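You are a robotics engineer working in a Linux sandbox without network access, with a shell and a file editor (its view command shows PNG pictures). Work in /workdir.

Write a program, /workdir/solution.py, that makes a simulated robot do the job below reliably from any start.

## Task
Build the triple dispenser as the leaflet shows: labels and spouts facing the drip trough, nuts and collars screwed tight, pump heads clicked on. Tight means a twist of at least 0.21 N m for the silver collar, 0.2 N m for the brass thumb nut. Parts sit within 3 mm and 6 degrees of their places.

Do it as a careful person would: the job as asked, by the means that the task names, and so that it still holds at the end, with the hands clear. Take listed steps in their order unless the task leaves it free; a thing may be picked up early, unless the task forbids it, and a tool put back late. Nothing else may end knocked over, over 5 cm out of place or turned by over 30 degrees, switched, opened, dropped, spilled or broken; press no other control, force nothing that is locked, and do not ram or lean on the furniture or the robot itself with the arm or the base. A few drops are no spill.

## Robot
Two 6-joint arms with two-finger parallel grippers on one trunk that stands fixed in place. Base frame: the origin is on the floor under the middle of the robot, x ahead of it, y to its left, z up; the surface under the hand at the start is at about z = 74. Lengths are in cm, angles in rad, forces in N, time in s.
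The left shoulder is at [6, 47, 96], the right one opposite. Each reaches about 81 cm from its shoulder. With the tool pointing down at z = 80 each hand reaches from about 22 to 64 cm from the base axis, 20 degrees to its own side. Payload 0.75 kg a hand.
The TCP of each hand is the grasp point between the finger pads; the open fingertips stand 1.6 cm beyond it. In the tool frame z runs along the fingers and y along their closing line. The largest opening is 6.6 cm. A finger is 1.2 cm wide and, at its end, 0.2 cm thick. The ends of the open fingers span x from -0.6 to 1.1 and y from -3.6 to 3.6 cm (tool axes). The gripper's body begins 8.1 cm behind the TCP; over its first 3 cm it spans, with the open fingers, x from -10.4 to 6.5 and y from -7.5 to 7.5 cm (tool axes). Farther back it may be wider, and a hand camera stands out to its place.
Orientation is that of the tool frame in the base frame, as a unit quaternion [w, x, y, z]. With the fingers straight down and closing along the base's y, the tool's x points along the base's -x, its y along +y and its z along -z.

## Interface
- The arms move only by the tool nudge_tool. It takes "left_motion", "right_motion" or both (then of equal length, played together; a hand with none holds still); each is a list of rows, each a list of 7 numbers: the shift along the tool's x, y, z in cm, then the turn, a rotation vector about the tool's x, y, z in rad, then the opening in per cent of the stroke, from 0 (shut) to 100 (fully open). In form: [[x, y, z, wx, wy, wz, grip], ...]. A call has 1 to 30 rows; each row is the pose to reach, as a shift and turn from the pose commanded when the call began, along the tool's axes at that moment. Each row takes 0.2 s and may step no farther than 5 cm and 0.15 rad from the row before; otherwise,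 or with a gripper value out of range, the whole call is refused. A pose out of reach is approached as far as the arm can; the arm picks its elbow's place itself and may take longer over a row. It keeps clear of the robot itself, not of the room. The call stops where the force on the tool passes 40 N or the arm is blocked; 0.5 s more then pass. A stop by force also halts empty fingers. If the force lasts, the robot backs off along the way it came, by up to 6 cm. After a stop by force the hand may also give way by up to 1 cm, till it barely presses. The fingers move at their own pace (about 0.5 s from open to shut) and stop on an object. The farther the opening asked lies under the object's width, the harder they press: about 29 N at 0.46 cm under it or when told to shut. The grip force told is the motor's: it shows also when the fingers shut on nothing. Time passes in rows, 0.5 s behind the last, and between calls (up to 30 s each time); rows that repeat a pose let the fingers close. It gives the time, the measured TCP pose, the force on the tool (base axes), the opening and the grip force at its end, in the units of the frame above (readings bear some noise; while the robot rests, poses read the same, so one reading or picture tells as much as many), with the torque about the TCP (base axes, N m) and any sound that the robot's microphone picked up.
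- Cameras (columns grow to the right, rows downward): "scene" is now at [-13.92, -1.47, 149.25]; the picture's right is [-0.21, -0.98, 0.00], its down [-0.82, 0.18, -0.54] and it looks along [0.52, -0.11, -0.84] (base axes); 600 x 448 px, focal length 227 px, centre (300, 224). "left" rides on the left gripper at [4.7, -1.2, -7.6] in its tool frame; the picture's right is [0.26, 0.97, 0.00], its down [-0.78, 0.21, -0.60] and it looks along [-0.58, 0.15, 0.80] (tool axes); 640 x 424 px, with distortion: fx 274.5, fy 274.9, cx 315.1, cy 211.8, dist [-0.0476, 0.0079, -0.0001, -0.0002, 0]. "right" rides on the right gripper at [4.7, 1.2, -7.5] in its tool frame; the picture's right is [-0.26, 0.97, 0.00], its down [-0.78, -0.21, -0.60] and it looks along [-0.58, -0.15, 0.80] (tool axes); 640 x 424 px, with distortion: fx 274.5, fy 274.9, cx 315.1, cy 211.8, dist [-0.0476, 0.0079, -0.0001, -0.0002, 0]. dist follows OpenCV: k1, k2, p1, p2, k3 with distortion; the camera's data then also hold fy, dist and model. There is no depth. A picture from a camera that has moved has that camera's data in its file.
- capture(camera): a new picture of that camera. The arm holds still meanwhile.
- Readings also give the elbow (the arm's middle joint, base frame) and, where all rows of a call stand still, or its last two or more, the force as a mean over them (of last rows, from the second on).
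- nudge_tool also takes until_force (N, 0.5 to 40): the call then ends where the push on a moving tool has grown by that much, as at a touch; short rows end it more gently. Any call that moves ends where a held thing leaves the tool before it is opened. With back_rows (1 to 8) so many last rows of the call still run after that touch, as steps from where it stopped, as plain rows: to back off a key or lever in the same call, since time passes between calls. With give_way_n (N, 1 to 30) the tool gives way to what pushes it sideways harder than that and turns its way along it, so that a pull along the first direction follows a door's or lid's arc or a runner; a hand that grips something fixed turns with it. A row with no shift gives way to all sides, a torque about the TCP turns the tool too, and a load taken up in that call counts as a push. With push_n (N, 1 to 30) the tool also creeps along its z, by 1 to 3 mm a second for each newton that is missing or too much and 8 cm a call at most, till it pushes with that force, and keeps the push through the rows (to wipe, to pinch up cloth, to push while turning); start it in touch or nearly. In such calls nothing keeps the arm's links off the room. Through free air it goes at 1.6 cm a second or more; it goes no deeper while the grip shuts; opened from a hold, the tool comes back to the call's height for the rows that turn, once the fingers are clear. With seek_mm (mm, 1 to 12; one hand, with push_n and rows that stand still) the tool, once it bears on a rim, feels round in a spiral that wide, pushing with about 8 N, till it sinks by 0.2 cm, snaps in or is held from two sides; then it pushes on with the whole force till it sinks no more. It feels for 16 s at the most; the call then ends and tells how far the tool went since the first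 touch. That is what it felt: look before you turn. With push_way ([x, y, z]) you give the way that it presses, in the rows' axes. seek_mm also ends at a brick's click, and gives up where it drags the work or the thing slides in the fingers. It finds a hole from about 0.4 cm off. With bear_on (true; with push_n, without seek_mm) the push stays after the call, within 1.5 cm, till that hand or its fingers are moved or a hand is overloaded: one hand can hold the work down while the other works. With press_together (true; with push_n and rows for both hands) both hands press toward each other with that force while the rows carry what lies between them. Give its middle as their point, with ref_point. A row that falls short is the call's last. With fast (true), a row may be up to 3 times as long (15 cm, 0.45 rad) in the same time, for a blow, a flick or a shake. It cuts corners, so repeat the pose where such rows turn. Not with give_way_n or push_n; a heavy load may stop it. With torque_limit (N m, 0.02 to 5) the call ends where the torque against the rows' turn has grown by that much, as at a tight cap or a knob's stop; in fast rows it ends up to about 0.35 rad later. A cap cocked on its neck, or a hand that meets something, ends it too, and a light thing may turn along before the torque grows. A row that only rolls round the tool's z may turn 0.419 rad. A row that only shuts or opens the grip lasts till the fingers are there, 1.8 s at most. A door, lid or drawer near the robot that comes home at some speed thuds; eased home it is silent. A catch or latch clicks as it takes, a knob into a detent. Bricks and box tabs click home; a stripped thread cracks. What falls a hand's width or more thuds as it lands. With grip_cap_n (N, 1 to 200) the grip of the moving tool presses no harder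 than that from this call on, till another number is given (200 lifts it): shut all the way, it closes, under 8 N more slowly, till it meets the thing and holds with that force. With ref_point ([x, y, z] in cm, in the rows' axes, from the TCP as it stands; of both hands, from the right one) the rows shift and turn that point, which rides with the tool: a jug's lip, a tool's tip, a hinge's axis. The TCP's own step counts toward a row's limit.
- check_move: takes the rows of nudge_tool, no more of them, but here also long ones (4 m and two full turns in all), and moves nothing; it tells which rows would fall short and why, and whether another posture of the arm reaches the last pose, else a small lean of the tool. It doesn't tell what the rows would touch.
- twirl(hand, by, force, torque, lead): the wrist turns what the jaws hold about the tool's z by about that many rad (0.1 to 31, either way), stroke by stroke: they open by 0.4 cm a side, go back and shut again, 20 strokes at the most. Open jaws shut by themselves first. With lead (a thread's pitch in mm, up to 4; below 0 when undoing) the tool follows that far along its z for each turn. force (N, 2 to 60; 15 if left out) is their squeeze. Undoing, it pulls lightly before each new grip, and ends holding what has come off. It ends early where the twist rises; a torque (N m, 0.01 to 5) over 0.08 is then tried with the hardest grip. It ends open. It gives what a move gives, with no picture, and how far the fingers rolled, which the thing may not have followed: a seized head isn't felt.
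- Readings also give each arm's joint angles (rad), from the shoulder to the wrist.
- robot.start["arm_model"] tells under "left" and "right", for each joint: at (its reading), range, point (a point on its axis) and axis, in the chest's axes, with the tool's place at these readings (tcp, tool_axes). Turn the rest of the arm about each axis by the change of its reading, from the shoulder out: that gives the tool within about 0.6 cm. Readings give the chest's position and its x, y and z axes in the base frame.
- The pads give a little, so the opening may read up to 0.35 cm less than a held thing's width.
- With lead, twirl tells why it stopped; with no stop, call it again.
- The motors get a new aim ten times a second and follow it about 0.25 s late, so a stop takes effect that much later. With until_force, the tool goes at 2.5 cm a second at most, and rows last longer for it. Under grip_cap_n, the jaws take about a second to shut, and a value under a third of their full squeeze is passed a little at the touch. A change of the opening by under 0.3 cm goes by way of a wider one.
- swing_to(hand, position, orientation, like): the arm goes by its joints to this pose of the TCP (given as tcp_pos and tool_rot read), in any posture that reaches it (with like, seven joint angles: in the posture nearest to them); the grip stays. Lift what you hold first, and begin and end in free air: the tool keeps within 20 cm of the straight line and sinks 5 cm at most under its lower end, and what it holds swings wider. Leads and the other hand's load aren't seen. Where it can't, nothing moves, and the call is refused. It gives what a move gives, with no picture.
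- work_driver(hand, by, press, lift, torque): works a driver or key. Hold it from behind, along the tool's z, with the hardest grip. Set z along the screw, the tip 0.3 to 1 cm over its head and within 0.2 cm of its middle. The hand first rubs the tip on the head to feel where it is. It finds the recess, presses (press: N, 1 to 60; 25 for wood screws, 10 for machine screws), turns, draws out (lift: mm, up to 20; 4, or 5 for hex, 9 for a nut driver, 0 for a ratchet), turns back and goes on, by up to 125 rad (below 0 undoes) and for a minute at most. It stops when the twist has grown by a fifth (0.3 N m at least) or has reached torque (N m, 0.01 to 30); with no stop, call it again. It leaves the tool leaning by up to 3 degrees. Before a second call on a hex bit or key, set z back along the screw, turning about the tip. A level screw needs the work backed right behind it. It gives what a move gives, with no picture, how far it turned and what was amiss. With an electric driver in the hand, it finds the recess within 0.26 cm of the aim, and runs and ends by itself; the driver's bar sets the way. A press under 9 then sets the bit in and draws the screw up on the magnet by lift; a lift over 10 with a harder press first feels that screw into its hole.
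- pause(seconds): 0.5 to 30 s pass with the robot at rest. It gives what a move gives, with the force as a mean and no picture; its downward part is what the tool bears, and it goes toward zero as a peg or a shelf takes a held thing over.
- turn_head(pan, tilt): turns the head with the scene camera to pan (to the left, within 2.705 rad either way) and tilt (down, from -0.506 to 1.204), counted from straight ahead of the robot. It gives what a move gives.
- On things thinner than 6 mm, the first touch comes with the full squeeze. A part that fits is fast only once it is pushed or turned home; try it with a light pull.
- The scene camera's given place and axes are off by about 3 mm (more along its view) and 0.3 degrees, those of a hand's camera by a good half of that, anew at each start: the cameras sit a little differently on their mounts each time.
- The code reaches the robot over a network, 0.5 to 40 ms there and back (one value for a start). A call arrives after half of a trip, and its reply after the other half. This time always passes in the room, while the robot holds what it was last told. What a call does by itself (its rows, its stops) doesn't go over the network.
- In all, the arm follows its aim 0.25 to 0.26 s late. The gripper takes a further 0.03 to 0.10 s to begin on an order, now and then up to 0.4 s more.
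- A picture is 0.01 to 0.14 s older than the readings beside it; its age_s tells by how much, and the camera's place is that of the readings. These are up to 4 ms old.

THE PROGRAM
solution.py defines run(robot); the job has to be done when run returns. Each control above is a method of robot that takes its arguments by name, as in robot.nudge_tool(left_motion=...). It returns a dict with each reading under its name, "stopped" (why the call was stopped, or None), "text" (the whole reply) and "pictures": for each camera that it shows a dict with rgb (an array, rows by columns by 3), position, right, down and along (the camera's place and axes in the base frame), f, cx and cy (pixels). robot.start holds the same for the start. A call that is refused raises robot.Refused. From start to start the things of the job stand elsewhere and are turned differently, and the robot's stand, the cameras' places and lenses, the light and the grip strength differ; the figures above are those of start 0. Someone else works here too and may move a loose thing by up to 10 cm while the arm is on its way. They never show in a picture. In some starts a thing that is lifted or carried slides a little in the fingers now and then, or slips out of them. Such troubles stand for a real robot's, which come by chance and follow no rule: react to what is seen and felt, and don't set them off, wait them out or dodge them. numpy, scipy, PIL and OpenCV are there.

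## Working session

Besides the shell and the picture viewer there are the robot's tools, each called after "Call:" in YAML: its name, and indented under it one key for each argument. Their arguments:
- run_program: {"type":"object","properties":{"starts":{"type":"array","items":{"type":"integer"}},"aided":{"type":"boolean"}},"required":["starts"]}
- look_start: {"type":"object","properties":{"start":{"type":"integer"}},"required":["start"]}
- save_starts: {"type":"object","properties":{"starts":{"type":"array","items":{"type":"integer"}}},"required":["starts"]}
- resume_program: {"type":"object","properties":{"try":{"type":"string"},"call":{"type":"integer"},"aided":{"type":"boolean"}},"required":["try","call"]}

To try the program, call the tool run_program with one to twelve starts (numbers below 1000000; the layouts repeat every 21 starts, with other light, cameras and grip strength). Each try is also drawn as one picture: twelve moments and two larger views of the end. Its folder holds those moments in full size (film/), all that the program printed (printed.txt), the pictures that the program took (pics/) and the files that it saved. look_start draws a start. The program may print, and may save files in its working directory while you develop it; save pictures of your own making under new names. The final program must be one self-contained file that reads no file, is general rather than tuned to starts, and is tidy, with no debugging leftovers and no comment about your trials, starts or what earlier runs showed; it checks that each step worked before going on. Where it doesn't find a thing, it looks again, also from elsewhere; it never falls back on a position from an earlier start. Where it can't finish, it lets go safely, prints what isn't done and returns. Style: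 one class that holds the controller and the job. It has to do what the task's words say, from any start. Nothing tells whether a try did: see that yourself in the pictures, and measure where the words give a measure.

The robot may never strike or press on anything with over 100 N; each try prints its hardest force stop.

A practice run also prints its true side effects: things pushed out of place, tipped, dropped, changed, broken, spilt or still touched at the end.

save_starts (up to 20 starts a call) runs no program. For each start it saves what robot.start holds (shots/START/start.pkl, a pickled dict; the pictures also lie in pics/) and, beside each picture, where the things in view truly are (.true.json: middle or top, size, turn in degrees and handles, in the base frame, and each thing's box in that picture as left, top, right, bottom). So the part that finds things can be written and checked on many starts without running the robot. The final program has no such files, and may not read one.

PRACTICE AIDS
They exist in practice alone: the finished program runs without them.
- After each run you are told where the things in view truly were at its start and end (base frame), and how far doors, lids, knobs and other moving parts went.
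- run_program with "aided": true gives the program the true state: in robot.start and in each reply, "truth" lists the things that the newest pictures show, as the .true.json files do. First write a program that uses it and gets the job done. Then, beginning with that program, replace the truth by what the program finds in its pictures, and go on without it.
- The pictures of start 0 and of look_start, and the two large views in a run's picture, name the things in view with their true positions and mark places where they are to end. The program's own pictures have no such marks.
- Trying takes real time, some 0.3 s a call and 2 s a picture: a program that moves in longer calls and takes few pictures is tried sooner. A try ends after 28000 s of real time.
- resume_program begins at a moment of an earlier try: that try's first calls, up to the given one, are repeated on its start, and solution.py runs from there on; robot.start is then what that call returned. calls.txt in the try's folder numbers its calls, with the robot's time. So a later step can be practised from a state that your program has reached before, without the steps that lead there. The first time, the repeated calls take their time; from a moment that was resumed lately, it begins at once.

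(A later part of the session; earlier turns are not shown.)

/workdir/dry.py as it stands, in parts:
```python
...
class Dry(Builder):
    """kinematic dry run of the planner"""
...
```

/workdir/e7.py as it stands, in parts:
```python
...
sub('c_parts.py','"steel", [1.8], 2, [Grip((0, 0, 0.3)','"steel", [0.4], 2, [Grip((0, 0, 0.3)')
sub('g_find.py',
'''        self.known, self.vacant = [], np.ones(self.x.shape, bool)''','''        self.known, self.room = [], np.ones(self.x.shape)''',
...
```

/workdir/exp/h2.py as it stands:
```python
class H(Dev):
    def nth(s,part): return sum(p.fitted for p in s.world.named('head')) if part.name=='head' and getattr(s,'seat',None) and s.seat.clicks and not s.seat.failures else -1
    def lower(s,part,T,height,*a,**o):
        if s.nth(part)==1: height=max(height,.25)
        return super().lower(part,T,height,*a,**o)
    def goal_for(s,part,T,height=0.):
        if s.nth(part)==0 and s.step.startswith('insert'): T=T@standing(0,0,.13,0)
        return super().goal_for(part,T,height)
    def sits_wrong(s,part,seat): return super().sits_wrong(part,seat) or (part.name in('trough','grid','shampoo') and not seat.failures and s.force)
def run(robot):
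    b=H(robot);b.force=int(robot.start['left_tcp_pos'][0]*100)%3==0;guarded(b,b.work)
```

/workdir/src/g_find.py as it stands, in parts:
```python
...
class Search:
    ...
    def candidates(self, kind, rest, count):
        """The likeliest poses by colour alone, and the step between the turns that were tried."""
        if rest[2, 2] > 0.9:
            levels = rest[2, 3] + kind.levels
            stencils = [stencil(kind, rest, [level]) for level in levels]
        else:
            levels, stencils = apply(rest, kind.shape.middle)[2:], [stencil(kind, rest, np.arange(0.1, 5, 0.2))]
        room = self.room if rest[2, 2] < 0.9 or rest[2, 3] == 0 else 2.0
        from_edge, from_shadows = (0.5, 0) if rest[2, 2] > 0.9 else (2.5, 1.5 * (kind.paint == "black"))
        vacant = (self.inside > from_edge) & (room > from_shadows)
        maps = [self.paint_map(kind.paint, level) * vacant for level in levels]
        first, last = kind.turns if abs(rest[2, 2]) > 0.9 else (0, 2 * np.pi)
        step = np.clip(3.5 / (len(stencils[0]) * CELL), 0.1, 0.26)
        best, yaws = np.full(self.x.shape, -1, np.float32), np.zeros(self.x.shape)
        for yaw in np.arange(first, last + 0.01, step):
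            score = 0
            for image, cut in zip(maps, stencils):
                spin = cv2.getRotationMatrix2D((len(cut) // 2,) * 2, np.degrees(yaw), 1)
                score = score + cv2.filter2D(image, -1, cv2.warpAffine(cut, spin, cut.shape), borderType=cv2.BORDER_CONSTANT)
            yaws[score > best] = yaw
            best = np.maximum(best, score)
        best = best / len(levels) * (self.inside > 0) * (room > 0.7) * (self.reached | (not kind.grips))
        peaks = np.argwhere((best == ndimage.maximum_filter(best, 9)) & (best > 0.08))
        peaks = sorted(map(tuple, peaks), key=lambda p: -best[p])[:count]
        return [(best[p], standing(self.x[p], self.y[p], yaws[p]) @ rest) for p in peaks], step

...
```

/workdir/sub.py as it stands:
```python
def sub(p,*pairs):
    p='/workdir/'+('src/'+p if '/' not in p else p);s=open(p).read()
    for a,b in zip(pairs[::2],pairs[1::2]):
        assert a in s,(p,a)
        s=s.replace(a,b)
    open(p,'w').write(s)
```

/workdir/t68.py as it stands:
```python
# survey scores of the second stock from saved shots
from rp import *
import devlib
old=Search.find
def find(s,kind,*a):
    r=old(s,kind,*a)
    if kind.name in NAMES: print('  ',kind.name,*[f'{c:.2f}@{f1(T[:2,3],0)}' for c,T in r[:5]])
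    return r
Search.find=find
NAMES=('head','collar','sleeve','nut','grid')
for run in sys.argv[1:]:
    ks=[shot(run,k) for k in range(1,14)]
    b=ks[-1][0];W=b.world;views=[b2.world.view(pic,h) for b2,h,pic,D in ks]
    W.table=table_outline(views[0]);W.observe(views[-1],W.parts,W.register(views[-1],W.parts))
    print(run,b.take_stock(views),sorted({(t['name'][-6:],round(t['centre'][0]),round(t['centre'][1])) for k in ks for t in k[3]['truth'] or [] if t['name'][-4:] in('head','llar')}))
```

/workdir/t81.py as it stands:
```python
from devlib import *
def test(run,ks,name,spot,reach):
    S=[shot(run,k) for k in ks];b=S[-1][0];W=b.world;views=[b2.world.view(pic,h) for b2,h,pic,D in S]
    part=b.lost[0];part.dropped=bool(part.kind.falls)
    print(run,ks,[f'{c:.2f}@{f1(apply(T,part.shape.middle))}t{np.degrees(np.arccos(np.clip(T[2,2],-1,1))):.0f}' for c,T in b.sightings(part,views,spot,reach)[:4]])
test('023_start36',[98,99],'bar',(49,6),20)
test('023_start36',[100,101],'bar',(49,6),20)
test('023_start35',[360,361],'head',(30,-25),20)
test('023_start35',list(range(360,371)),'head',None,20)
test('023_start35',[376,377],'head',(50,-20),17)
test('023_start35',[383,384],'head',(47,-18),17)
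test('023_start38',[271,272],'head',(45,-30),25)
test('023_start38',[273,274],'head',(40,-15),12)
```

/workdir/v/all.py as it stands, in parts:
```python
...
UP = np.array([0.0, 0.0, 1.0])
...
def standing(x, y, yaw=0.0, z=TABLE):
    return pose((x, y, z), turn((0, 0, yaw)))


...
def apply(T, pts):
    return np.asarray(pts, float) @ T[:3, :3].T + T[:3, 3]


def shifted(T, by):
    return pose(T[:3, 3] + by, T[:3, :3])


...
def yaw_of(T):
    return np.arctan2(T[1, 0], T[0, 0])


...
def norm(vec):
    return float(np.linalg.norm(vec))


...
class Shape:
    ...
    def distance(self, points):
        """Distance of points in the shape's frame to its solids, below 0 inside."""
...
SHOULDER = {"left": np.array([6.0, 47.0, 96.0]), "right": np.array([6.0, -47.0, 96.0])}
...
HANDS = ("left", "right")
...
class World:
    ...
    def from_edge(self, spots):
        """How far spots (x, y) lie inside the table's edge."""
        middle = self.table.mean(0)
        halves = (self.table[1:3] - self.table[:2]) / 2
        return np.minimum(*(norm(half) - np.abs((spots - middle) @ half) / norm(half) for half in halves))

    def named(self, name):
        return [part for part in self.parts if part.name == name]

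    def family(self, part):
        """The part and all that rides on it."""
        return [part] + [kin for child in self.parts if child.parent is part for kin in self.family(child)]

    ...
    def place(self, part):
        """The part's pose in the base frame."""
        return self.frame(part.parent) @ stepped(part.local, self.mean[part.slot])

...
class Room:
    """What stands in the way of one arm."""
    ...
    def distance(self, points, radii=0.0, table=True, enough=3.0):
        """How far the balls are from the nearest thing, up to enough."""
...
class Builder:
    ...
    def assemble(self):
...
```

```bash
cd /workdir; python3 - <<'EOF'
from sub import sub
sub('g_find.py','''        from_edge, from_shadows = (0.5, 0) if rest[2, 2] > 0.9 else (2.5, 1.5 * (kind.paint == "black"))
        vacant = (self.inside > from_edge) & (room > from_shadows)
''','''        from_edge, from_shadows = (0.5, 1.0) if rest[2, 2] > 0.9 else (2.5, 1.5)
        vacant = (self.inside > from_edge) & (room > from_shadows * (kind.name == "head"))
''')
EOF
OMP_NUM_THREADS=1 python3 t81.py | tail -5; sed -i "s/^NAMES=.*/NAMES=('head',)/" t68.py; (OMP_NUM_THREADS=1 python3 t68.py $(ls runs | grep '^023') 2>&1 | grep "^ *head" > v/d1.txt & OMP_NUM_THREADS=1 python3 t68.py $(ls runs | grep '^01[89]') 2>&1 | grep "^ *head" > v/d2.txt; wait); cat v/d1.txt v/d2.txt | cut -c1-70;  python3 build.py exp/dev.py exp/h2.py
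```

```text
023_start35 [360, 361, 362, 363, 364, 365, 366, 367, 368, 369, 370] ['1.74@[48.1 -55.8 75.0]t180', '0.31@[22.3 -18.6 75.0]t0', '0.25@[23.6 -15.9 75.0]t0', '0.09@[55.7 -2.3 75.0]t0']
023_start35 [376, 377] ['1.66@[50.2 -20.2 75.2]t90', '0.46@[52.6 -17.6 75.0]t0']
023_start35 [383, 384] ['1.95@[47.4 -18.0 75.0]t0', '0.66@[51.1 -16.7 75.2]t90']
023_start38 [271, 272] ['0.75@[57.1 -45.6 75.2]t90', '0.40@[55.3 -43.8 75.2]t90']
023_start38 [273, 274] ['0.49@[40.6 -11.4 75.2]t90', '0.37@[40.2 -15.2 75.2]t90', '0.34@[40.4 -19.0 75.0]t0']
   head 2.04@[44 -28] 1.79@[31 -8] 1.78@[42 -44] 0.47@[64 64] 0.44@[41
   head 1.90@[36 -38] 1.81@[35 -47] 1.73@[34 -22] 0.52@[32 -48] 0.44@[
   head 1.93@[47 -24] 1.79@[40 -30] 1.74@[62 -48] 0.54@[61 -52] 0.42@[
   head 2.02@[28 -27] 1.92@[59 -52] 1.89@[34 -44] 0.75@[66 -10] 0.40@[
   head 2.05@[51 -43] 1.93@[62 -47] 1.82@[43 -50] 0.53@[40 -52] 0.42@[
   head 1.88@[52 -19] 1.87@[42 -20] 1.87@[49 -32] 0.47@[50 -35] 0.42@[
   head 2.01@[40 -38] 2.00@[49 -56] 1.78@[46 -50] 0.48@[53 -56] 0.43@[
   head 1.83@[45 -17] 1.77@[42 -27] 1.51@[71 -21] 0.69@[72 -25] 0.50@[
   head 1.90@[52 -29] 1.84@[41 -27] 1.73@[32 -32] 0.47@[34 -35] 0.42@[
   head 1.91@[41 -15] 1.90@[35 -39] 1.73@[70 -12] 0.48@[36 -43] 0.45@[
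   head 2.12@[33 -51] 1.98@[42 -47] 1.76@[64 -35] 0.55@[64 -31] 0.46@[
   head 1.90@[45 -17] 1.83@[41 -27] 1.50@[71 -21] 0.69@[71 -25] 0.51@[
   head 1.87@[51 -36] 1.82@[42 -39] 1.74@[43 -30] 0.52@[38 -41] 0.41@[
   head 1.90@[37 -35] 1.88@[62 -45] 1.79@[35 -56] 0.49@[37 -53] 0.44@[
   head 1.97@[33 -16] 1.66@[55 -9] 1.42@[64 -31] 0.46@[37 -16] 0.44@[6
   head 1.98@[51 -29] 1.93@[40 -27] 1.72@[32 -32] 0.46@[48 -29] 0.42@[
   head 1.83@[36 -41] 1.76@[52 -48] 1.63@[65 -50] 0.60@[64 -53] 0.43@[
   head 1.88@[34 -39] 1.83@[41 -15] 1.73@[69 -12] 0.48@[35 -43] 0.40@[
   head 1.95@[48 -51] 1.85@[39 -31] 1.79@[27 0] 0.50@[25 -3] 0.44@[48 
   head 1.95@[29 -39] 1.90@[41 -7] 1.83@[47 -29] 0.46@[44 -31] 0.36@[2
   head 1.98@[29 -25] 1.91@[43 -39] 1.65@[74 -28] 0.48@[32 -23] 0.42@[
   head 1.79@[47 -15] 1.78@[31 -19] 1.72@[32 -8] 0.41@[50 -15] 0.41@[2
   head 2.03@[53 -48] 1.81@[37 -32] 1.75@[36 -46] 0.40@[51 -46] 0.36@[
```

```bash
cd /workdir; rm -rf src_024; cp -r src src_024; cat > dry2.py <<'EOF'
from dry import *
def jitter(b,rng):
    W=b.world
    for p in W.parts:
        if p.parent is not None or p.name in('rest','leaflet'): continue
        for _ in range(30):
            big=p.name in('rack','stand','bar')
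            T0=W.place(p);d=rng.uniform(-1,1,2)*(2.5 if big else 6)
            T=standing(*(T0[:2,3]+d),yaw_of(T0)+rng.uniform(-1,1)*(.08 if big else .25 if p.name in('trough','grid') else 3.14),T0[2,3])
            fam=W.family(p)+(W.named('rest') if p.name=='bar' else [])
            pts=apply(T,p.shape.skin)
            if Room(W,None,fam).distance(pts,table=False).min()>2 and W.from_edge(pts[:,:2]).min()>2.5 and T[0,3]>26 and min(norm(T[:2,3]-SHOULDER[h][:2]) for h in HANDS)<max(72,min(norm(T0[:2,3]-SHOULDER[h][:2]) for h in HANDS)):
                p.local=T
                if p.name=='bar': fam[-1].local=shifted(T,-1.4*UP)
                break
def make(seed):
    b=Dry(seed%20);jitter(b,np.random.default_rng(seed));return b
if __name__=='__main__':
  for seed in range(int(sys.argv[1]),int(sys.argv[2])):
    b=make(seed);t=time.process_time()
    try: b.assemble();r='ok'
    except Trouble as e: r='!!! '+str(e)+' '+' '.join(b.out[-4:])
    except Exception: r='EXC '+traceback.format_exc()[-300:]
    print(seed,r,b.out.count('NOWIT'),f'{b.rows*.2:.0f}s cpu {time.process_time()-t:.0f}',flush=True)
EOF
head -3 ba.py; nohup nice -n 19 python3 dry2.py 0 100 > v/dry2.txt 2>&1 &
sleep 50; cat v/dry2.txt
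```

```text
from devlib import *
def openmask(v,h):
    P=[np.array([(0,280),(60,259),(220,170),(234,195),(189,424),(0,424)]),np.array([(396,125),(640,140),(640,424),(542,424),(397,156)])]
0 ok 0 1128s cpu 31
```

Call:
run_program:
  starts: [35,36,38,44,45,46,48,49,50,51,52,54]
  aided: true

```text
start 35: the program ran to its end; ended at 2388 s after 1568 calls; force stops 0; side effects: none; picture: runs/024_start35/film.png
truly, at the start (base frame, cm): dispenser rack middle [47.4, -5.5, 80.2], turned -92.0 degrees; shampoo bottle middle [36.2, 34.0, 80.3], turned -114.0 degrees; white pump middle [69.9, -22.6, 81.5], turned 81.0 degrees; conditioner bottle middle [59.7, 20.1, 80.3], turned 25.0 degrees; white pump middle [69.0, -28.1, 81.5], turned 81.0 degrees; body wash bottle middle [45.9, 16.6, 80.3], turned 162.0 degrees; white pump middle [68.1, -33.5, 81.5], turned 81.0 degrees; spacer sleeve middle [48.4, 25.2, 78.3], turned 82.0 degrees; spacer sleeve middle [47.1, 39.4, 78.3], turned 81.0 degrees; lock bar middle [59.4, -2.2, 75.6], turned -87.0 degrees; drip trough middle [31.2, 4.8, 75.3], turned -77.0 degrees; drip grid middle [26.3, -31.9, 75.7], turned -92.0 degrees; silver collar middle [30.7, -12.4, 74.9], turned 53.0 degrees; black pump head middle [37.1, -36.6, 75.0], turned 151.0 degrees; silver collar middle [56.7, -26.8, 74.9], turned 3.0 degrees; black pump head middle [34.4, -23.7, 75.0], turned 25.0 degrees
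truly, at the end (base frame, cm): dispenser rack middle [32.1, -7.6, 80.2], turned -92.0 degrees; shampoo bottle middle [34.6, -0.6, 81.1], turned -93.0 degrees; white pump middle [34.6, -0.7, 84.1], turned 124.0 degrees; conditioner bottle middle [34.3, -7.7, 81.1], turned -92.0 degrees; white pump middle [34.3, -7.8, 84.1], turned 131.0 degrees; body wash bottle middle [34.1, -14.7, 81.1], turned -92.0 degrees; white pump middle [34.1, -14.7, 84.1], turned 89.0 degrees; spacer sleeve middle [33.9, -20.4, 80.5], turned 20.0 degrees; spacer sleeve middle [34.8, 5.1, 80.5], turned 33.0 degrees; lock bar middle [34.4, -7.6, 85.0], turned -92.0 degrees; drip trough middle [28.7, -7.4, 76.1], turned -92.0 degrees; drip grid middle [28.7, -7.6, 76.9], turned -92.0 degrees; silver collar middle [34.1, -14.7, 87.0], turned -61.0 degrees; black pump head middle [32.9, -0.6, 90.7], turned -93.0 degrees; silver collar middle [34.3, -7.7, 87.0], turned 16.0 degrees; black pump head middle [32.6, -7.7, 90.7], turned -92.0 degrees
The dispenser is built.
>gr >tr >he >co D ~ <the trough does not sit right> <the trough was not caught> t <the grid does not sit right> g <the body wash slipped from the fingers> seek:body wash >bo ~ b ~ c <the shampoo does not sit right> s >sl s s >ba b ~ n n p p p <the collar slipped from the fingers> seek:collar right:collar >co seek:collar right:collar >co seek:collar right:collar >co seek:collar right:collar >co seek:collar c c c <the head does not sit right> h <the head does not sit right> h h | anchors 21 real 3959 cpu 324 MB 295

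start 36: the program ran to its end; ended at 2008 s after 1337 calls; force stops 1, the hardest at 40 N; side effects: none; picture: runs/024_start36/film.png
truly, at the start (base frame, cm): dispenser rack middle [48.3, 0.8, 80.2], turned -94.0 degrees; shampoo bottle middle [70.7, 27.5, 80.3], turned 5.0 degrees; white pump middle [68.8, -18.7, 81.5], turned 81.0 degrees; conditioner bottle middle [33.2, 19.5, 80.3], turned 86.0 degrees; white pump middle [68.0, -24.2, 81.5], turned 81.0 degrees; body wash bottle middle [60.6, 27.9, 80.3], turned -175.0 degrees; white pump middle [67.2, -29.6, 81.5], turned 81.0 degrees; spacer sleeve middle [44.8, 36.6, 78.3], turned 123.0 degrees; spacer sleeve middle [45.9, 30.5, 78.3], turned 99.0 degrees; lock bar middle [61.8, 3.5, 75.6], turned -94.0 degrees; drip trough middle [34.4, -2.8, 75.3], turned -88.0 degrees; drip grid middle [34.4, -25.8, 75.7], turned 91.0 degrees; silver collar middle [59.7, -21.3, 74.9], turned 85.0 degrees; black pump head middle [61.9, -49.8, 75.0], turned -7.0 degrees; silver collar middle [47.8, -34.1, 74.9], turned 145.0 degrees; black pump head middle [46.5, -22.4, 75.0], turned -163.0 degrees
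truly, at the end (base frame, cm): dispenser rack middle [35.3, -9.1, 80.2], turned -92.0 degrees; shampoo bottle middle [37.9, -2.1, 81.1], turned -94.0 degrees; white pump middle [37.9, -2.2, 84.1], turned 131.0 degrees; conditioner bottle middle [37.6, -9.2, 81.1], turned -94.0 degrees; white pump middle [37.5, -9.2, 84.1], turned 88.0 degrees; body wash bottle middle [37.3, -16.2, 81.1], turned -94.0 degrees; white pump middle [37.3, -16.2, 84.1], turned 103.0 degrees; spacer sleeve middle [38.0, 3.6, 80.5], turned 85.0 degrees; spacer sleeve middle [37.1, -21.9, 80.5], turned 51.0 degrees; lock bar middle [37.6, -9.1, 85.0], turned -92.0 degrees; drip trough middle [31.9, -8.9, 76.1], turned -92.0 degrees; drip grid middle [32.0, -8.8, 76.9], turned 87.0 degrees; silver collar middle [37.9, -2.1, 87.0], turned 102.0 degrees; black pump head middle [35.9, -9.1, 90.7], turned -93.0 degrees; silver collar middle [37.3, -16.2, 87.0], turned 164.0 degrees; black pump head middle [35.6, -16.1, 90.7], turned -92.0 degrees
The dispenser is built.
<the grid is not where it should be> seek:grid >tr >he D t ~ g >bo b c s >sl s s <the bar slipped from the fingers> seek:bar <the left arm was stopped in row 4 (left hand): the force on the tool passed its limit at 40 N (the readings are from after the stop); the commanded pose is now the measured one> >ba b >nu <the fingers do not get around the nut> ~ ~ n n p p p c c c <the head does not sit right> ~ h ~ <the head does not sit right> h h | anchors 27 real 3500 cpu 271 MB 291

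start 38: the program ran to its end; ended at 1968 s after 1288 calls; force stops 0; side effects: none; picture: runs/024_start38/film.png
truly, at the start (base frame, cm): dispenser rack middle [44.1, -9.0, 80.2], turned -97.0 degrees; shampoo bottle middle [41.3, 18.7, 80.3], turned 160.0 degrees; white pump middle [58.0, -28.8, 81.5], turned 87.0 degrees; conditioner bottle middle [30.4, 11.7, 80.3], turned -152.0 degrees; white pump middle [57.7, -34.3, 81.5], turned 87.0 degrees; body wash bottle middle [61.1, 15.1, 80.3], turned 103.0 degrees; white pump middle [57.4, -39.8, 81.5], turned 87.0 degrees; spacer sleeve middle [40.6, 37.9, 78.3], turned 102.0 degrees; spacer sleeve middle [44.3, 30.0, 78.3], turned 101.0 degrees; lock bar middle [59.7, -6.8, 75.6], turned -92.0 degrees; drip trough middle [30.6, -4.6, 75.3], turned -90.0 degrees; drip grid middle [35.0, -37.4, 75.7], turned 22.0 degrees; silver collar middle [31.0, -19.2, 74.9], turned -78.0 degrees; black pump head middle [41.0, -51.6, 75.0], turned -52.0 degrees; silver collar middle [49.4, -30.6, 74.9], turned 41.0 degrees; black pump head middle [50.9, -41.1, 75.0], turned -178.0 degrees
truly, at the end (base frame, cm): dispenser rack middle [32.1, -8.2, 80.2], turned -94.0 degrees; shampoo bottle middle [34.8, -1.3, 81.1], turned -93.0 degrees; white pump middle [34.8, -1.4, 84.1], turned 130.0 degrees; conditioner bottle middle [34.3, -8.4, 81.1], turned -94.0 degrees; white pump middle [34.4, -8.4, 84.1], turned 128.0 degrees; body wash bottle middle [33.9, -15.4, 81.1], turned -94.0 degrees; white pump middle [33.9, -15.4, 84.1], turned 115.0 degrees; spacer sleeve middle [35.2, 4.5, 80.5], turned 56.0 degrees; spacer sleeve middle [33.6, -21.1, 80.5], turned 24.0 degrees; lock bar middle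 [34.4, -8.2, 85.0], turned -94.0 degrees; drip trough middle [28.7, -8.0, 76.1], turned -94.0 degrees; drip grid middle [28.8, -8.0, 76.9], turned 86.0 degrees; silver collar middle [34.3, -8.4, 87.0], turned -80.0 degrees; black pump head middle [32.2, -15.3, 90.7], turned -93.0 degrees; silver collar middle [33.9, -15.4, 87.0], turned 60.0 degrees; black pump head middle [33.1, -1.2, 90.7], turned -93.0 degrees
The dispenser is built.
>co >tr >co D ~ ~ t g >bo b c s >sl s s >ba b >nu ~ n n p p p c ~ c c <the head does not sit right> <the head does not sit right> h ~ <the head does not sit right> h ~ h | anchors 15 real 3487 cpu 281 MB 296

start 44: the program ran to its end; ended at 2205 s after 1428 calls; force stops 0; side effects: none; picture: runs/024_start44/film.png
truly, at the start (base frame, cm): dispenser rack middle [45.8, 6.7, 80.2], turned -92.0 degrees; shampoo bottle middle [44.2, 28.6, 80.3], turned 175.0 degrees; white pump middle [57.2, -14.6, 81.5], turned 82.0 degrees; conditioner bottle middle [58.2, 43.2, 80.3], turned 165.0 degrees; white pump middle [56.4, -20.1, 81.5], turned 82.0 degrees; body wash bottle middle [34.2, 28.5, 80.3], turned -122.0 degrees; white pump middle [55.7, -25.5, 81.5], turned 82.0 degrees; spacer sleeve middle [29.8, 39.5, 78.3], turned 125.0 degrees; spacer sleeve middle [48.8, 34.8, 78.3], turned 105.0 degrees; lock bar middle [58.4, 7.3, 75.6], turned -83.0 degrees; drip trough middle [33.4, 2.4, 75.3], turned -97.0 degrees; drip grid middle [32.1, -29.1, 75.7], turned -77.0 degrees; silver collar middle [26.7, 17.1, 74.9], turned 23.0 degrees; black pump head middle [51.4, -35.2, 75.0], turned 160.0 degrees; silver collar middle [47.8, -12.3, 74.9], turned -115.0 degrees; black pump head middle [40.2, -41.1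, 75.0], turned -60.0 degrees
truly, at the end (base frame, cm): dispenser rack middle [31.3, -6.9, 80.2], turned -90.0 degrees; shampoo bottle middle [33.6, 0.2, 81.1], turned -91.0 degrees; white pump middle [33.6, 0.2, 84.1], turned 100.0 degrees; conditioner bottle middle [33.6, -6.9, 81.1], turned -91.0 degrees; white pump middle [33.6, -7.0, 84.1], turned 116.0 degrees; body wash bottle middle [33.6, -13.9, 81.1], turned -90.0 degrees; white pump middle [33.5, -13.9, 84.1], turned 105.0 degrees; spacer sleeve middle [33.5, 5.9, 80.5], turned 86.0 degrees; spacer sleeve middle [33.7, -19.6, 80.5], turned 31.0 degrees; lock bar middle [33.6, -6.9, 85.0], turned -89.0 degrees; drip trough middle [28.0, -6.8, 76.1], turned 90.0 degrees; drip grid middle [28.0, -6.7, 76.9], turned -90.0 degrees; silver collar middle [33.6, 0.2, 87.0], turned 86.0 degrees; black pump head middle [31.9, -6.9, 90.7], turned -91.0 degrees; silver collar middle [33.6, -6.9, 87.0], turned -138.0 degrees; black pump head middle [31.9, -13.9, 90.7], turned -90.0 degrees
The dispenser is built.
>gr >tr >co D ~ ~ <the trough does not sit right> <the trough was not caught> t <the grid is not where it should be> seek:grid <the grid does not sit right> g <the body wash is not where it should be> seek:body wash ~ ~ b ~ ~ c <the shampoo does not sit right> s >sl s s ~ b >nu ~ n n p p p c c ~ c <the head does not sit right> h ~ <the head does not sit right> h h | anchors 15 real 3823 cpu 293 MB 298

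start 45: the program ran to its end; ended at 2082 s after 1351 calls; force stops 0; side effects: none; picture: runs/024_start45/film.png
truly, at the start (base frame, cm): dispenser rack middle [46.4, -12.6, 80.2], turned 83.0 degrees; shampoo bottle middle [32.6, 2.9, 80.3], turned -49.0 degrees; white pump middle [50.9, -39.1, 81.5], turned 98.0 degrees; conditioner bottle middle [29.8, 23.8, 80.3], turned -154.0 degrees; white pump middle [51.7, -44.6, 81.5], turned 98.0 degrees; body wash bottle middle [56.2, 9.2, 80.3], turned 123.0 degrees; white pump middle [52.5, -50.0, 81.5], turned 98.0 degrees; spacer sleeve middle [38.3, 11.1, 78.3], turned 61.0 degrees; spacer sleeve middle [41.8, 29.6, 78.3], turned 53.0 degrees; lock bar middle [61.2, -12.8, 75.6], turned -90.0 degrees; drip trough middle [31.2, -21.0, 75.3], turned -70.0 degrees; drip grid middle [27.7, -46.5, 75.7], turned -94.0 degrees; silver collar middle [61.5, -33.0, 74.9], turned -95.0 degrees; black pump head middle [37.6, -36.6, 75.0], turned 34.0 degrees; silver collar middle [34.4, -44.7, 74.9], turned -79.0 degrees; black pump head middle [35.7, -55.0, 75.0], turned 151.0 degrees
truly, at the end (base frame, cm): dispenser rack middle [37.3, -7.9, 80.2], turned 90.0 degrees; shampoo bottle middle [35.2, -14.8, 81.1], turned 90.0 degrees; white pump middle [35.0, -0.9, 84.1], turned 146.0 degrees; conditioner bottle middle [35.0, -7.8, 81.1], turned 90.0 degrees; white pump middle [35.0, -7.8, 84.1], turned 146.0 degrees; body wash bottle middle [35.0, -1.0, 81.1], turned 89.0 degrees; white pump middle [35.2, -14.8, 84.1], turned 151.0 degrees; spacer sleeve middle [35.1, -20.8, 80.5], turned 112.0 degrees; spacer sleeve middle [35.0, 4.8, 80.5], turned 29.0 degrees; lock bar middle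 [35.2, -7.8, 85.0], turned -90.0 degrees; drip trough middle [40.8, -7.8, 76.1], turned -90.0 degrees; drip grid middle [40.8, -7.7, 76.9], turned -89.0 degrees; silver collar middle [35.0, -1.0, 87.0], turned -39.0 degrees; black pump head middle [36.7, -1.0, 90.7], turned 90.0 degrees; silver collar middle [35.0, -7.8, 87.0], turned -27.0 degrees; black pump head middle [36.9, -14.8, 90.7], turned 90.0 degrees
The dispenser is built.
>sh >tr D <the trough does not sit right> t <the grid does not sit right> ~ ~ g >sh <the shampoo does not sit right> s c ~ b ~ s s b <the nut slipped from the fingers> seek:nut n n p p p ~ c c ~ c <the head does not sit right> h <the head does not sit right> h h | anchors 15 real 3546 cpu 278 MB 298

start 46: the program ran to its end; ended at 1951 s after 1235 calls; force stops 0; side effects: none; picture: runs/024_start46/film.png
truly, at the start (base frame, cm): dispenser rack middle [45.1, 6.0, 80.2], turned -93.0 degrees; shampoo bottle middle [28.8, 28.6, 80.3], turned 4.0 degrees; white pump middle [56.2, -20.1, 81.5], turned 81.0 degrees; conditioner bottle middle [39.1, 52.8, 80.3], turned -166.0 degrees; white pump middle [55.4, -25.5, 81.5], turned 81.0 degrees; body wash bottle middle [47.8, 27.7, 80.3], turned 96.0 degrees; white pump middle [54.5, -30.9, 81.5], turned 81.0 degrees; spacer sleeve middle [46.0, 34.4, 78.3], turned 51.0 degrees; spacer sleeve middle [34.7, 33.5, 78.3], turned 109.0 degrees; lock bar middle [59.2, 9.2, 75.6], turned -100.0 degrees; drip trough middle [32.1, 0.4, 75.3], turned 87.0 degrees; drip grid middle [39.9, -42.6, 75.7], turned -8.0 degrees; silver collar middle [44.2, -20.5, 74.9], turned -77.0 degrees; black pump head middle [35.0, -16.0, 75.0], turned 106.0 degrees; silver collar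 middle [33.1, -25.4, 74.9], turned -169.0 degrees; black pump head middle [56.9, -9.6, 75.0], turned 90.0 degrees
truly, at the end (base frame, cm): dispenser rack middle [30.9, -6.4, 80.2], turned -92.0 degrees; shampoo bottle middle [33.4, 0.4, 81.1], turned -92.0 degrees; white pump middle [33.5, 0.4, 84.1], turned 119.0 degrees; conditioner bottle middle [33.2, -6.5, 81.1], turned -91.0 degrees; white pump middle [33.2, -6.6, 84.1], turned 121.0 degrees; body wash bottle middle [32.9, -13.5, 81.1], turned -92.0 degrees; white pump middle [32.9, -13.6, 84.1], turned 103.0 degrees; spacer sleeve middle [33.6, 6.3, 80.5], turned 4.0 degrees; spacer sleeve middle [32.8, -19.3, 80.5], turned 138.0 degrees; lock bar middle [33.2, -6.5, 85.0], turned -92.0 degrees; drip trough middle [27.6, -6.4, 76.1], turned 88.0 degrees; drip grid middle [27.7, -6.2, 76.9], turned 88.0 degrees; silver collar middle [33.4, 0.4, 87.0], turned -74.0 degrees; black pump head middle [31.2, -13.5, 90.7], turned -92.0 degrees; silver collar middle [33.2, -6.5, 87.0], turned 106.0 degrees; black pump head middle [31.7, 0.4, 90.7], turned -91.0 degrees
The dispenser is built.
>tr >he D ~ t g b <the conditioner slipped from the fingers> seek:conditioner c s >sl s s >ba <the bar slipped from the fingers> seek:bar ~ b ~ n <the nut is not where it should be> seek:nut n p p p c c c <the head does not sit right> h >he ~ <the head does not sit right> h h | anchors 20 real 3397 cpu 274 MB 295

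start 48: the program ran to its end; ended at 1899 s after 1265 calls; force stops 0; side effects: none; picture: runs/024_start48/film.png
truly, at the start (base frame, cm): dispenser rack middle [47.5, -1.0, 80.2], turned -87.0 degrees; shampoo bottle middle [60.6, 15.0, 80.3], turned -13.0 degrees; white pump middle [50.2, -28.3, 81.5], turned 83.0 degrees; conditioner bottle middle [26.3, 18.3, 80.3], turned 166.0 degrees; white pump middle [49.5, -33.8, 81.5], turned 83.0 degrees; body wash bottle middle [63.9, 23.9, 80.3], turned -65.0 degrees; white pump middle [48.9, -39.3, 81.5], turned 83.0 degrees; spacer sleeve middle [29.3, 35.0, 78.3], turned 69.0 degrees; spacer sleeve middle [35.2, 36.9, 78.3], turned 81.0 degrees; lock bar middle [61.1, -4.6, 75.6], turned -89.0 degrees; drip trough middle [34.9, 6.3, 75.3], turned -78.0 degrees; drip grid middle [38.0, -27.7, 75.7], turned 113.0 degrees; silver collar middle [70.3, -33.5, 74.9], turned -29.0 degrees; black pump head middle [65.1, -51.1, 75.0], turned -18.0 degrees; silver collar middle [57.8, -24.6, 74.9], turned 3.0 degrees; black pump head middle [51.7, -49.4, 75.0], turned -14.0 degrees
truly, at the end (base frame, cm): dispenser rack middle [33.3, -7.6, 80.2], turned -91.0 degrees; shampoo bottle middle [35.7, -0.6, 81.1], turned -92.0 degrees; white pump middle [35.6, -0.6, 84.1], turned 120.0 degrees; conditioner bottle middle [35.6, -7.6, 81.1], turned -91.0 degrees; white pump middle [35.6, -7.6, 84.1], turned 117.0 degrees; body wash bottle middle [35.5, -14.7, 81.1], turned -90.0 degrees; white pump middle [35.6, -14.7, 84.1], turned 118.0 degrees; spacer sleeve middle [35.4, -20.4, 80.5], turned -23.0 degrees; spacer sleeve middle [35.7, 5.2, 80.5], turned 36.0 degrees; lock bar middle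 [35.6, -7.5, 85.0], turned 89.0 degrees; drip trough middle [29.8, -7.4, 76.1], turned -91.0 degrees; drip grid middle [29.7, -7.4, 76.9], turned 89.0 degrees; silver collar middle [35.5, -14.7, 87.0], turned -16.0 degrees; black pump head middle [33.8, -14.6, 90.7], turned -91.0 degrees; silver collar middle [35.7, -0.6, 87.0], turned -105.0 degrees; black pump head middle [33.9, -7.5, 90.7], turned -92.0 degrees
The dispenser is built.
>gr >tr D <the trough does not sit right> t <the grid does not sit right> g b c <the shampoo does not sit right> s >sl s s >ba ~ b >nu ~ n n p p p c c c ~ <the head does not sit right> h ~ <the head does not sit right> h h | anchors 15 real 3301 cpu 263 MB 294

start 49: the program ran to its end; ended at 2059 s after 1322 calls; force stops 0; side effects: none; picture: runs/024_start49/film.png
truly, at the start (base frame, cm): dispenser rack middle [46.8, 4.0, 80.2], turned -93.0 degrees; shampoo bottle middle [31.1, 44.0, 80.3], turned 14.0 degrees; white pump middle [57.3, -19.7, 81.5], turned 88.0 degrees; conditioner bottle middle [31.3, 16.9, 80.3], turned -133.0 degrees; white pump middle [57.0, -25.2, 81.5], turned 88.0 degrees; body wash bottle middle [50.9, 27.6, 80.3], turned -167.0 degrees; white pump middle [56.8, -30.7, 81.5], turned 88.0 degrees; spacer sleeve middle [31.5, 33.9, 78.3], turned 105.0 degrees; spacer sleeve middle [44.6, 33.0, 78.3], turned 116.0 degrees; lock bar middle [60.8, 9.0, 75.6], turned -85.0 degrees; drip trough middle [31.5, -0.3, 75.3], turned 65.0 degrees; drip grid middle [28.1, -23.2, 75.7], turned -84.0 degrees; silver collar middle [36.8, -33.3, 74.9], turned 66.0 degrees; black pump head middle [42.2, -15.9, 75.0], turned 46.0 degrees; black pump head middle [34.6, -41.1, 75.0],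 turned 8.0 degrees; silver collar middle [40.2, -26.3, 74.9], turned -155.0 degrees
truly, at the end (base frame, cm): dispenser rack middle [31.3, -6.2, 80.2], turned -91.0 degrees; shampoo bottle middle [33.6, 0.7, 81.1], turned -92.0 degrees; conditioner bottle middle [33.5, -6.3, 81.1], turned -92.0 degrees; body wash bottle middle [33.4, -13.4, 81.1], turned -91.0 degrees; spacer sleeve middle [33.7, 6.5, 80.5], turned 104.0 degrees; spacer sleeve middle [33.3, -19.1, 80.5], turned 40.0 degrees; lock bar middle [33.5, -6.3, 85.0], turned -91.0 degrees; drip trough middle [27.8, -6.2, 76.1], turned 89.0 degrees; drip grid middle [27.9, -6.0, 76.9], turned -91.0 degrees; silver collar middle [33.4, -13.4, 87.0], turned 67.0 degrees; black pump head middle [31.7, -13.3, 90.7], turned -91.0 degrees; silver collar middle [33.6, 0.7, 87.0], turned -87.0 degrees; black pump head middle [31.8, -6.3, 90.7], turned -92.0 degrees; silver collar middle [33.5, -6.3, 87.0], turned -115.0 degrees; black pump head middle [31.9, 0.7, 90.7], turned -91.0 degrees; brass thumb nut middle [33.7, 6.5, 86.0], turned -180.0 degrees
The dispenser is built.
>gr >tr >he D t g ~ b c s >sl s s b >nu ~ n ~ n p p p ~ c c D >co c <the head does not sit right> h <the head does not sit right> h D >he h D | anchors 19 real 3481 cpu 280 MB 298

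start 50: the program ran to its end; ended at 1808 s after 1189 calls; force stops 0; side effects: none; picture: runs/024_start50/film.png
truly, at the start (base frame, cm): dispenser rack middle [45.7, -8.7, 80.2], turned -86.0 degrees; shampoo bottle middle [63.4, 28.2, 80.3], turned -1.0 degrees; white pump middle [47.3, -29.8, 81.5], turned 109.0 degrees; conditioner bottle middle [35.6, 15.4, 80.3], turned -145.0 degrees; white pump middle [49.2, -35.0, 81.5], turned 109.0 degrees; body wash bottle middle [51.3, 13.2, 80.3], turned 3.0 degrees; white pump middle [51.0, -40.2, 81.5], turned 109.0 degrees; spacer sleeve middle [46.6, 24.0, 78.3], turned 91.0 degrees; spacer sleeve middle [33.3, 27.0, 78.3], turned 103.0 degrees; lock bar middle [60.0, -3.1, 75.6], turned -83.0 degrees; drip trough middle [33.2, -6.5, 75.3], turned -91.0 degrees; drip grid middle [33.3, -44.8, 75.7], turned 128.0 degrees; silver collar middle [60.5, -34.7, 74.9], turned -119.0 degrees; black pump head middle [26.0, -1.4, 75.0], turned -36.0 degrees; silver collar middle [31.1, -25.0, 74.9], turned 45.0 degrees; black pump head middle [37.8, -30.0, 75.0], turned -154.0 degrees
truly, at the end (base frame, cm): dispenser rack middle [31.8, -7.7, 80.2], turned -94.0 degrees; shampoo bottle middle [34.7, -0.9, 81.1], turned -96.0 degrees; white pump middle [34.7, -0.9, 84.1], turned 143.0 degrees; conditioner bottle middle [34.0, -7.9, 81.1], turned -94.0 degrees; white pump middle [34.1, -7.9, 84.1], turned 143.0 degrees; body wash bottle middle [33.6, -14.9, 81.1], turned -95.0 degrees; white pump middle [33.6, -14.8, 84.1], turned 164.0 degrees; spacer sleeve middle [33.1, -20.7, 80.5], turned 26.0 degrees; spacer sleeve middle [35.1, 4.8, 80.5], turned 70.0 degrees; lock bar middle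 [34.2, -7.8, 85.0], turned -94.0 degrees; drip trough middle [28.5, -7.4, 76.1], turned -94.0 degrees; drip grid middle [28.6, -7.2, 76.9], turned 86.0 degrees; silver collar middle [33.6, -14.9, 87.0], turned -112.0 degrees; black pump head middle [31.9, -14.7, 90.7], turned -95.0 degrees; silver collar middle [34.0, -7.9, 87.0], turned 40.0 degrees; black pump head middle [33.0, -0.8, 90.7], turned -95.0 degrees
The dispenser is built.
>tr >he >co D ^ t g b ~ c s >sl s s >ba b >nu n ~ n p p p ~ c c c <the head does not sit right> h ~ h h | anchors 16 real 3165 cpu 239 MB 295

start 51: the program ran to its end; ended at 2139 s after 1398 calls; force stops 0; side effects: none; picture: runs/024_start51/film.png
truly, at the start (base frame, cm): dispenser rack middle [51.9, 2.3, 80.2], turned -95.0 degrees; shampoo bottle middle [62.6, 26.9, 80.3], turned -109.0 degrees; white pump middle [54.4, -19.4, 81.5], turned 91.0 degrees; conditioner bottle middle [47.9, 47.3, 80.3], turned 82.0 degrees; white pump middle [54.5, -24.9, 81.5], turned 91.0 degrees; body wash bottle middle [39.3, 32.3, 80.3], turned -72.0 degrees; white pump middle [54.6, -30.4, 81.5], turned 91.0 degrees; spacer sleeve middle [46.2, 29.3, 78.3], turned 86.0 degrees; spacer sleeve middle [55.9, 36.0, 78.3], turned 90.0 degrees; lock bar middle [64.4, 7.0, 75.6], turned -90.0 degrees; drip trough middle [39.3, 14.3, 75.3], turned -93.0 degrees; drip grid middle [43.6, -42.6, 75.7], turned 166.0 degrees; silver collar middle [70.9, -28.9, 74.9], turned -86.0 degrees; black pump head middle [45.6, -30.1, 75.0], turned -50.0 degrees; silver collar middle [35.0, -31.3, 74.9], turned 104.0 degrees; black pump head middle [28.2, -41.3, 75.0], turned -2.0 degrees
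truly, at the end (base frame, cm): dispenser rack middle [35.6, -8.9, 80.2], turned -91.0 degrees; shampoo bottle middle [38.0, -2.0, 81.1], turned -93.0 degrees; white pump middle [38.1, -1.9, 84.1], turned 132.0 degrees; conditioner bottle middle [37.8, -9.1, 81.1], turned -92.0 degrees; white pump middle [37.7, -9.0, 84.1], turned 110.0 degrees; body wash bottle middle [37.7, -16.0, 81.1], turned -93.0 degrees; white pump middle [37.7, -16.0, 84.1], turned 133.0 degrees; spacer sleeve middle [37.5, -21.8, 80.5], turned 28.0 degrees; spacer sleeve middle [38.2, 3.7, 80.5], turned 45.0 degrees; lock bar middle [37.9, -9.0, 85.0], turned -91.0 degrees; drip trough middle [32.2, -8.9, 76.1], turned 89.0 degrees; drip grid middle [32.3, -8.8, 76.9], turned -91.0 degrees; silver collar middle [37.8, -9.1, 87.0], turned -43.0 degrees; black pump head middle [36.3, -1.9, 90.7], turned -91.0 degrees; silver collar middle [37.7, -16.0, 87.0], turned 89.0 degrees; black pump head middle [36.1, -9.0, 90.7], turned -93.0 degrees
The dispenser is built.
>tr >he D t g >bo b c s >sl s s >ba b >nu n ~ n <the pump is not where it should be> seek:stand ~ p p p ~ c ~ c c <the head does not sit right> h ~ ~ <the head does not sit right> h h | anchors 23 real 3733 cpu 298 MB 363

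start 52: the program ran to its end; ended at 2073 s after 1418 calls; force stops 0; side effects: none; picture: runs/024_start52/film.png
truly, at the start (base frame, cm): dispenser rack middle [47.2, -5.2, 80.2], turned 95.0 degrees; shampoo bottle middle [32.3, 8.2, 80.3], turned -169.0 degrees; white pump middle [57.5, -33.6, 81.5], turned 87.0 degrees; conditioner bottle middle [46.9, 38.6, 80.3], turned 30.0 degrees; white pump middle [57.3, -39.1, 81.5], turned 87.0 degrees; body wash bottle middle [51.4, 16.7, 80.3], turned 114.0 degrees; white pump middle [57.0, -44.6, 81.5], turned 87.0 degrees; spacer sleeve middle [46.3, 30.2, 78.3], turned 118.0 degrees; spacer sleeve middle [37.5, 38.3, 78.3], turned 128.0 degrees; lock bar middle [63.7, -2.3, 75.6], turned -85.0 degrees; drip trough middle [32.6, -8.1, 75.3], turned -87.0 degrees; drip grid middle [31.9, -39.8, 75.7], turned 109.0 degrees; silver collar middle [42.5, -31.4, 74.9], turned 172.0 degrees; black pump head middle [72.2, -28.1, 75.0], turned -98.0 degrees; silver collar middle [26.9, -5.4, 74.9], turned 176.0 degrees; black pump head middle [30.2, -24.0, 75.0], turned 137.0 degrees
truly, at the end (base frame, cm): dispenser rack middle [37.1, -8.4, 80.2], turned 88.0 degrees; shampoo bottle middle [34.6, -15.3, 81.1], turned 87.0 degrees; white pump middle [35.1, -1.4, 84.1], turned 133.0 degrees; conditioner bottle middle [34.9, -8.3, 81.1], turned 87.0 degrees; white pump middle [34.9, -8.3, 84.1], turned 131.0 degrees; body wash bottle middle [35.1, -1.4, 81.1], turned 88.0 degrees; white pump middle [34.6, -15.3, 84.1], turned 130.0 degrees; spacer sleeve middle [34.5, -21.1, 80.5], turned 59.0 degrees; spacer sleeve middle [35.3, 4.4, 80.5], turned 84.0 degrees; lock bar middle [35.0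, -8.3, 85.0], turned 88.0 degrees; drip trough middle [40.6, -8.4, 76.1], turned -92.0 degrees; drip grid middle [40.7, -8.3, 76.9], turned 88.0 degrees; silver collar middle [34.9, -8.3, 87.0], turned -163.0 degrees; black pump head middle [36.8, -1.5, 90.7], turned 87.0 degrees; silver collar middle [35.1, -1.4, 87.0], turned 129.0 degrees; black pump head middle [36.3, -15.4, 90.7], turned 88.0 degrees
The dispenser is built.
>sh >tr >he D ^ <the trough does not sit right> ^ t <the grid does not sit right> g >sh <the shampoo does not sit right> s c b >sl s s D >ba <the bar was not caught> b >nu ~ n n p p p c c c <the head does not sit right> h ~ <the head does not sit right> h >he h | anchors 17 real 3571 cpu 282 MB 296

start 54: the program ran to its end; ended at 2199 s after 1382 calls; force stops 0; side effects: none; picture: runs/024_start54/film.png
truly, at the start (base frame, cm): dispenser rack middle [42.3, 6.0, 80.2], turned 101.0 degrees; shampoo bottle middle [62.5, 46.8, 80.3], turned 25.0 degrees; white pump middle [55.5, -27.4, 81.5], turned 72.0 degrees; conditioner bottle middle [54.1, 46.8, 80.3], turned -104.0 degrees; white pump middle [53.7, -32.7, 81.5], turned 72.0 degrees; body wash bottle middle [45.7, 36.1, 80.3], turned -6.0 degrees; white pump middle [52.0, -37.9, 81.5], turned 72.0 degrees; spacer sleeve middle [33.9, 43.6, 78.3], turned 123.0 degrees; spacer sleeve middle [38.3, 34.6, 78.3], turned 58.0 degrees; lock bar middle [58.6, 4.5, 75.6], turned -85.0 degrees; drip trough middle [36.3, -15.4, 75.3], turned 178.0 degrees; drip grid middle [29.1, -30.6, 75.7], turned -93.0 degrees; silver collar middle [43.1, -36.4, 74.9], turned 102.0 degrees; black pump head middle [52.3, -47.6, 75.0], turned -138.0 degrees; silver collar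 middle [51.0, -17.1, 74.9], turned 81.0 degrees; black pump head middle [37.4, -33.9, 75.0], turned 13.0 degrees
truly, at the end (base frame, cm): dispenser rack middle [37.2, -7.0, 80.2], turned 88.0 degrees; shampoo bottle middle [34.7, -13.9, 81.1], turned 89.0 degrees; white pump middle [35.2, 0.0, 84.1], turned 103.0 degrees; conditioner bottle middle [35.0, -6.9, 81.1], turned 89.0 degrees; white pump middle [35.0, -6.9, 84.1], turned 115.0 degrees; body wash bottle middle [35.1, 0.0, 81.1], turned 88.0 degrees; white pump middle [34.7, -13.9, 84.1], turned 94.0 degrees; spacer sleeve middle [35.3, 5.9, 80.5], turned 59.0 degrees; spacer sleeve middle [34.6, -19.7, 80.5], turned 11.0 degrees; lock bar middle [34.9, -7.0, 85.0], turned -92.0 degrees; drip trough middle [40.6, -7.0, 76.1], turned -92.0 degrees; drip grid middle [40.6, -7.1, 76.9], turned -92.0 degrees; silver collar middle [34.7, -13.9, 87.0], turned -179.0 degrees; black pump head middle [36.4, -13.9, 90.7], turned 90.0 degrees; silver collar middle [35.0, -6.9, 87.0], turned 140.0 degrees; black pump head middle [36.8, 0.0, 90.7], turned 90.0 degrees
The dispenser is built.
>gr >tr <the rack is not where it should be> seek:rack >co D D ^ t g >sh s c ~ b >sl s s <the bar is not where it should be> seek:bar ~ ~ b >nu n n p p p ~ c c c ~ ~ <the head does not sit right> h ~ ~ <the head does not sit right> ~ h ~ h | anchors 16 real 3810 cpu 298 MB 295
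```

```bash
cd /workdir; ls; tail -5 v/dry2.txt; grep -c . v/dry2.txt; grep -nE '!!!|EXC' v/dry2.txt | head -20; wc -l src/*.py; ps aux | grep python | head
```

```text
KEEP
ba.py
build.py
cam.py
cases.py
crop.py
devlib.py
dry.py
dry2.py
e1.py
e2.py
e3.py
e4.py
e5.py
e6.py
e7.py
exp
lg.sh
lq.sh
lr.py
ov.py
pics
pl.py
probe_res.pkl
rp.py
runfaces.sh
runs
sheet.py
shots
show.py
solution.py
src
src_018
src_019
src_022
src_024
src_old1
st.py
start0
sub.py
t1.py
t10.py
t11.py
t12.py
t13.py
t14.py
t15.py
t16.py
t17.py
t18.py
t1shapes.py
t2.py
t20.py
t21.py
t22.py
t23.py
t24.py
t25.py
t26.py
t27.py
t28.py
t3.py
t30.py
t31.py
t32.py
t33.py
t34.py
t35.py
t4.py
t40.py
t41.py
t42.py
t43.py
t44.py
t45.py
t46.py
t47.py
t48.py
t49.py
t5.py
t50.py
t51.py
t52.py
t53.py
t54.py
t55.py
t56.py
t57.py
t58.py
t6.py
t60.py
t61.py
t62.py
t63.py
t64.py
t65.py
t66.py
t67.py
t68.py
t69.py
t7.py
t70.py
t71.py
t72.py
t73.py
t74.py
t75.py
t76.py
t77.py
t78.py
t79.py
t8.py
t80.py
t81.py
t82.py
t9.py
v
93 ok 0 1200s cpu 34
94 ok 0 1166s cpu 34
95 ok 0 1178s cpu 35
96 ok 0 1135s cpu 29
97 ok 0 1215s cpu 38
98
31:30 !!! there is no way to move the collar coll:r0 P coll:r0 P 0 972s cpu 37
52:51 !!! there is no way to move the head coll:r14 head:r7 head:r0 P 0 1158s cpu 39
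74:73 !!! there is no way to move the bar slee:r14 P slee:l0 P 0 394s cpu 21
91:90 !!! there is no way to move the collar pump:r7 coll:r0 coll:r7 P 0 968s cpu 29
    86 src/a_geom.py
   144 src/b_shape.py
   197 src/c_parts.py
   209 src/d_view.py
    83 src/e_kin.py
   391 src/f_world.py
   146 src/g_find.py
   244 src/h_plan.py
   262 src/i_ctrl.py
   233 src/j_see.py
   356 src/k_hand.py
   213 src/l_job.py
     4 src/z_run.py
  2568 total
agent     8733  0.0  0.0   4320  2700 ?        S    07:04   0:00 grep python
```

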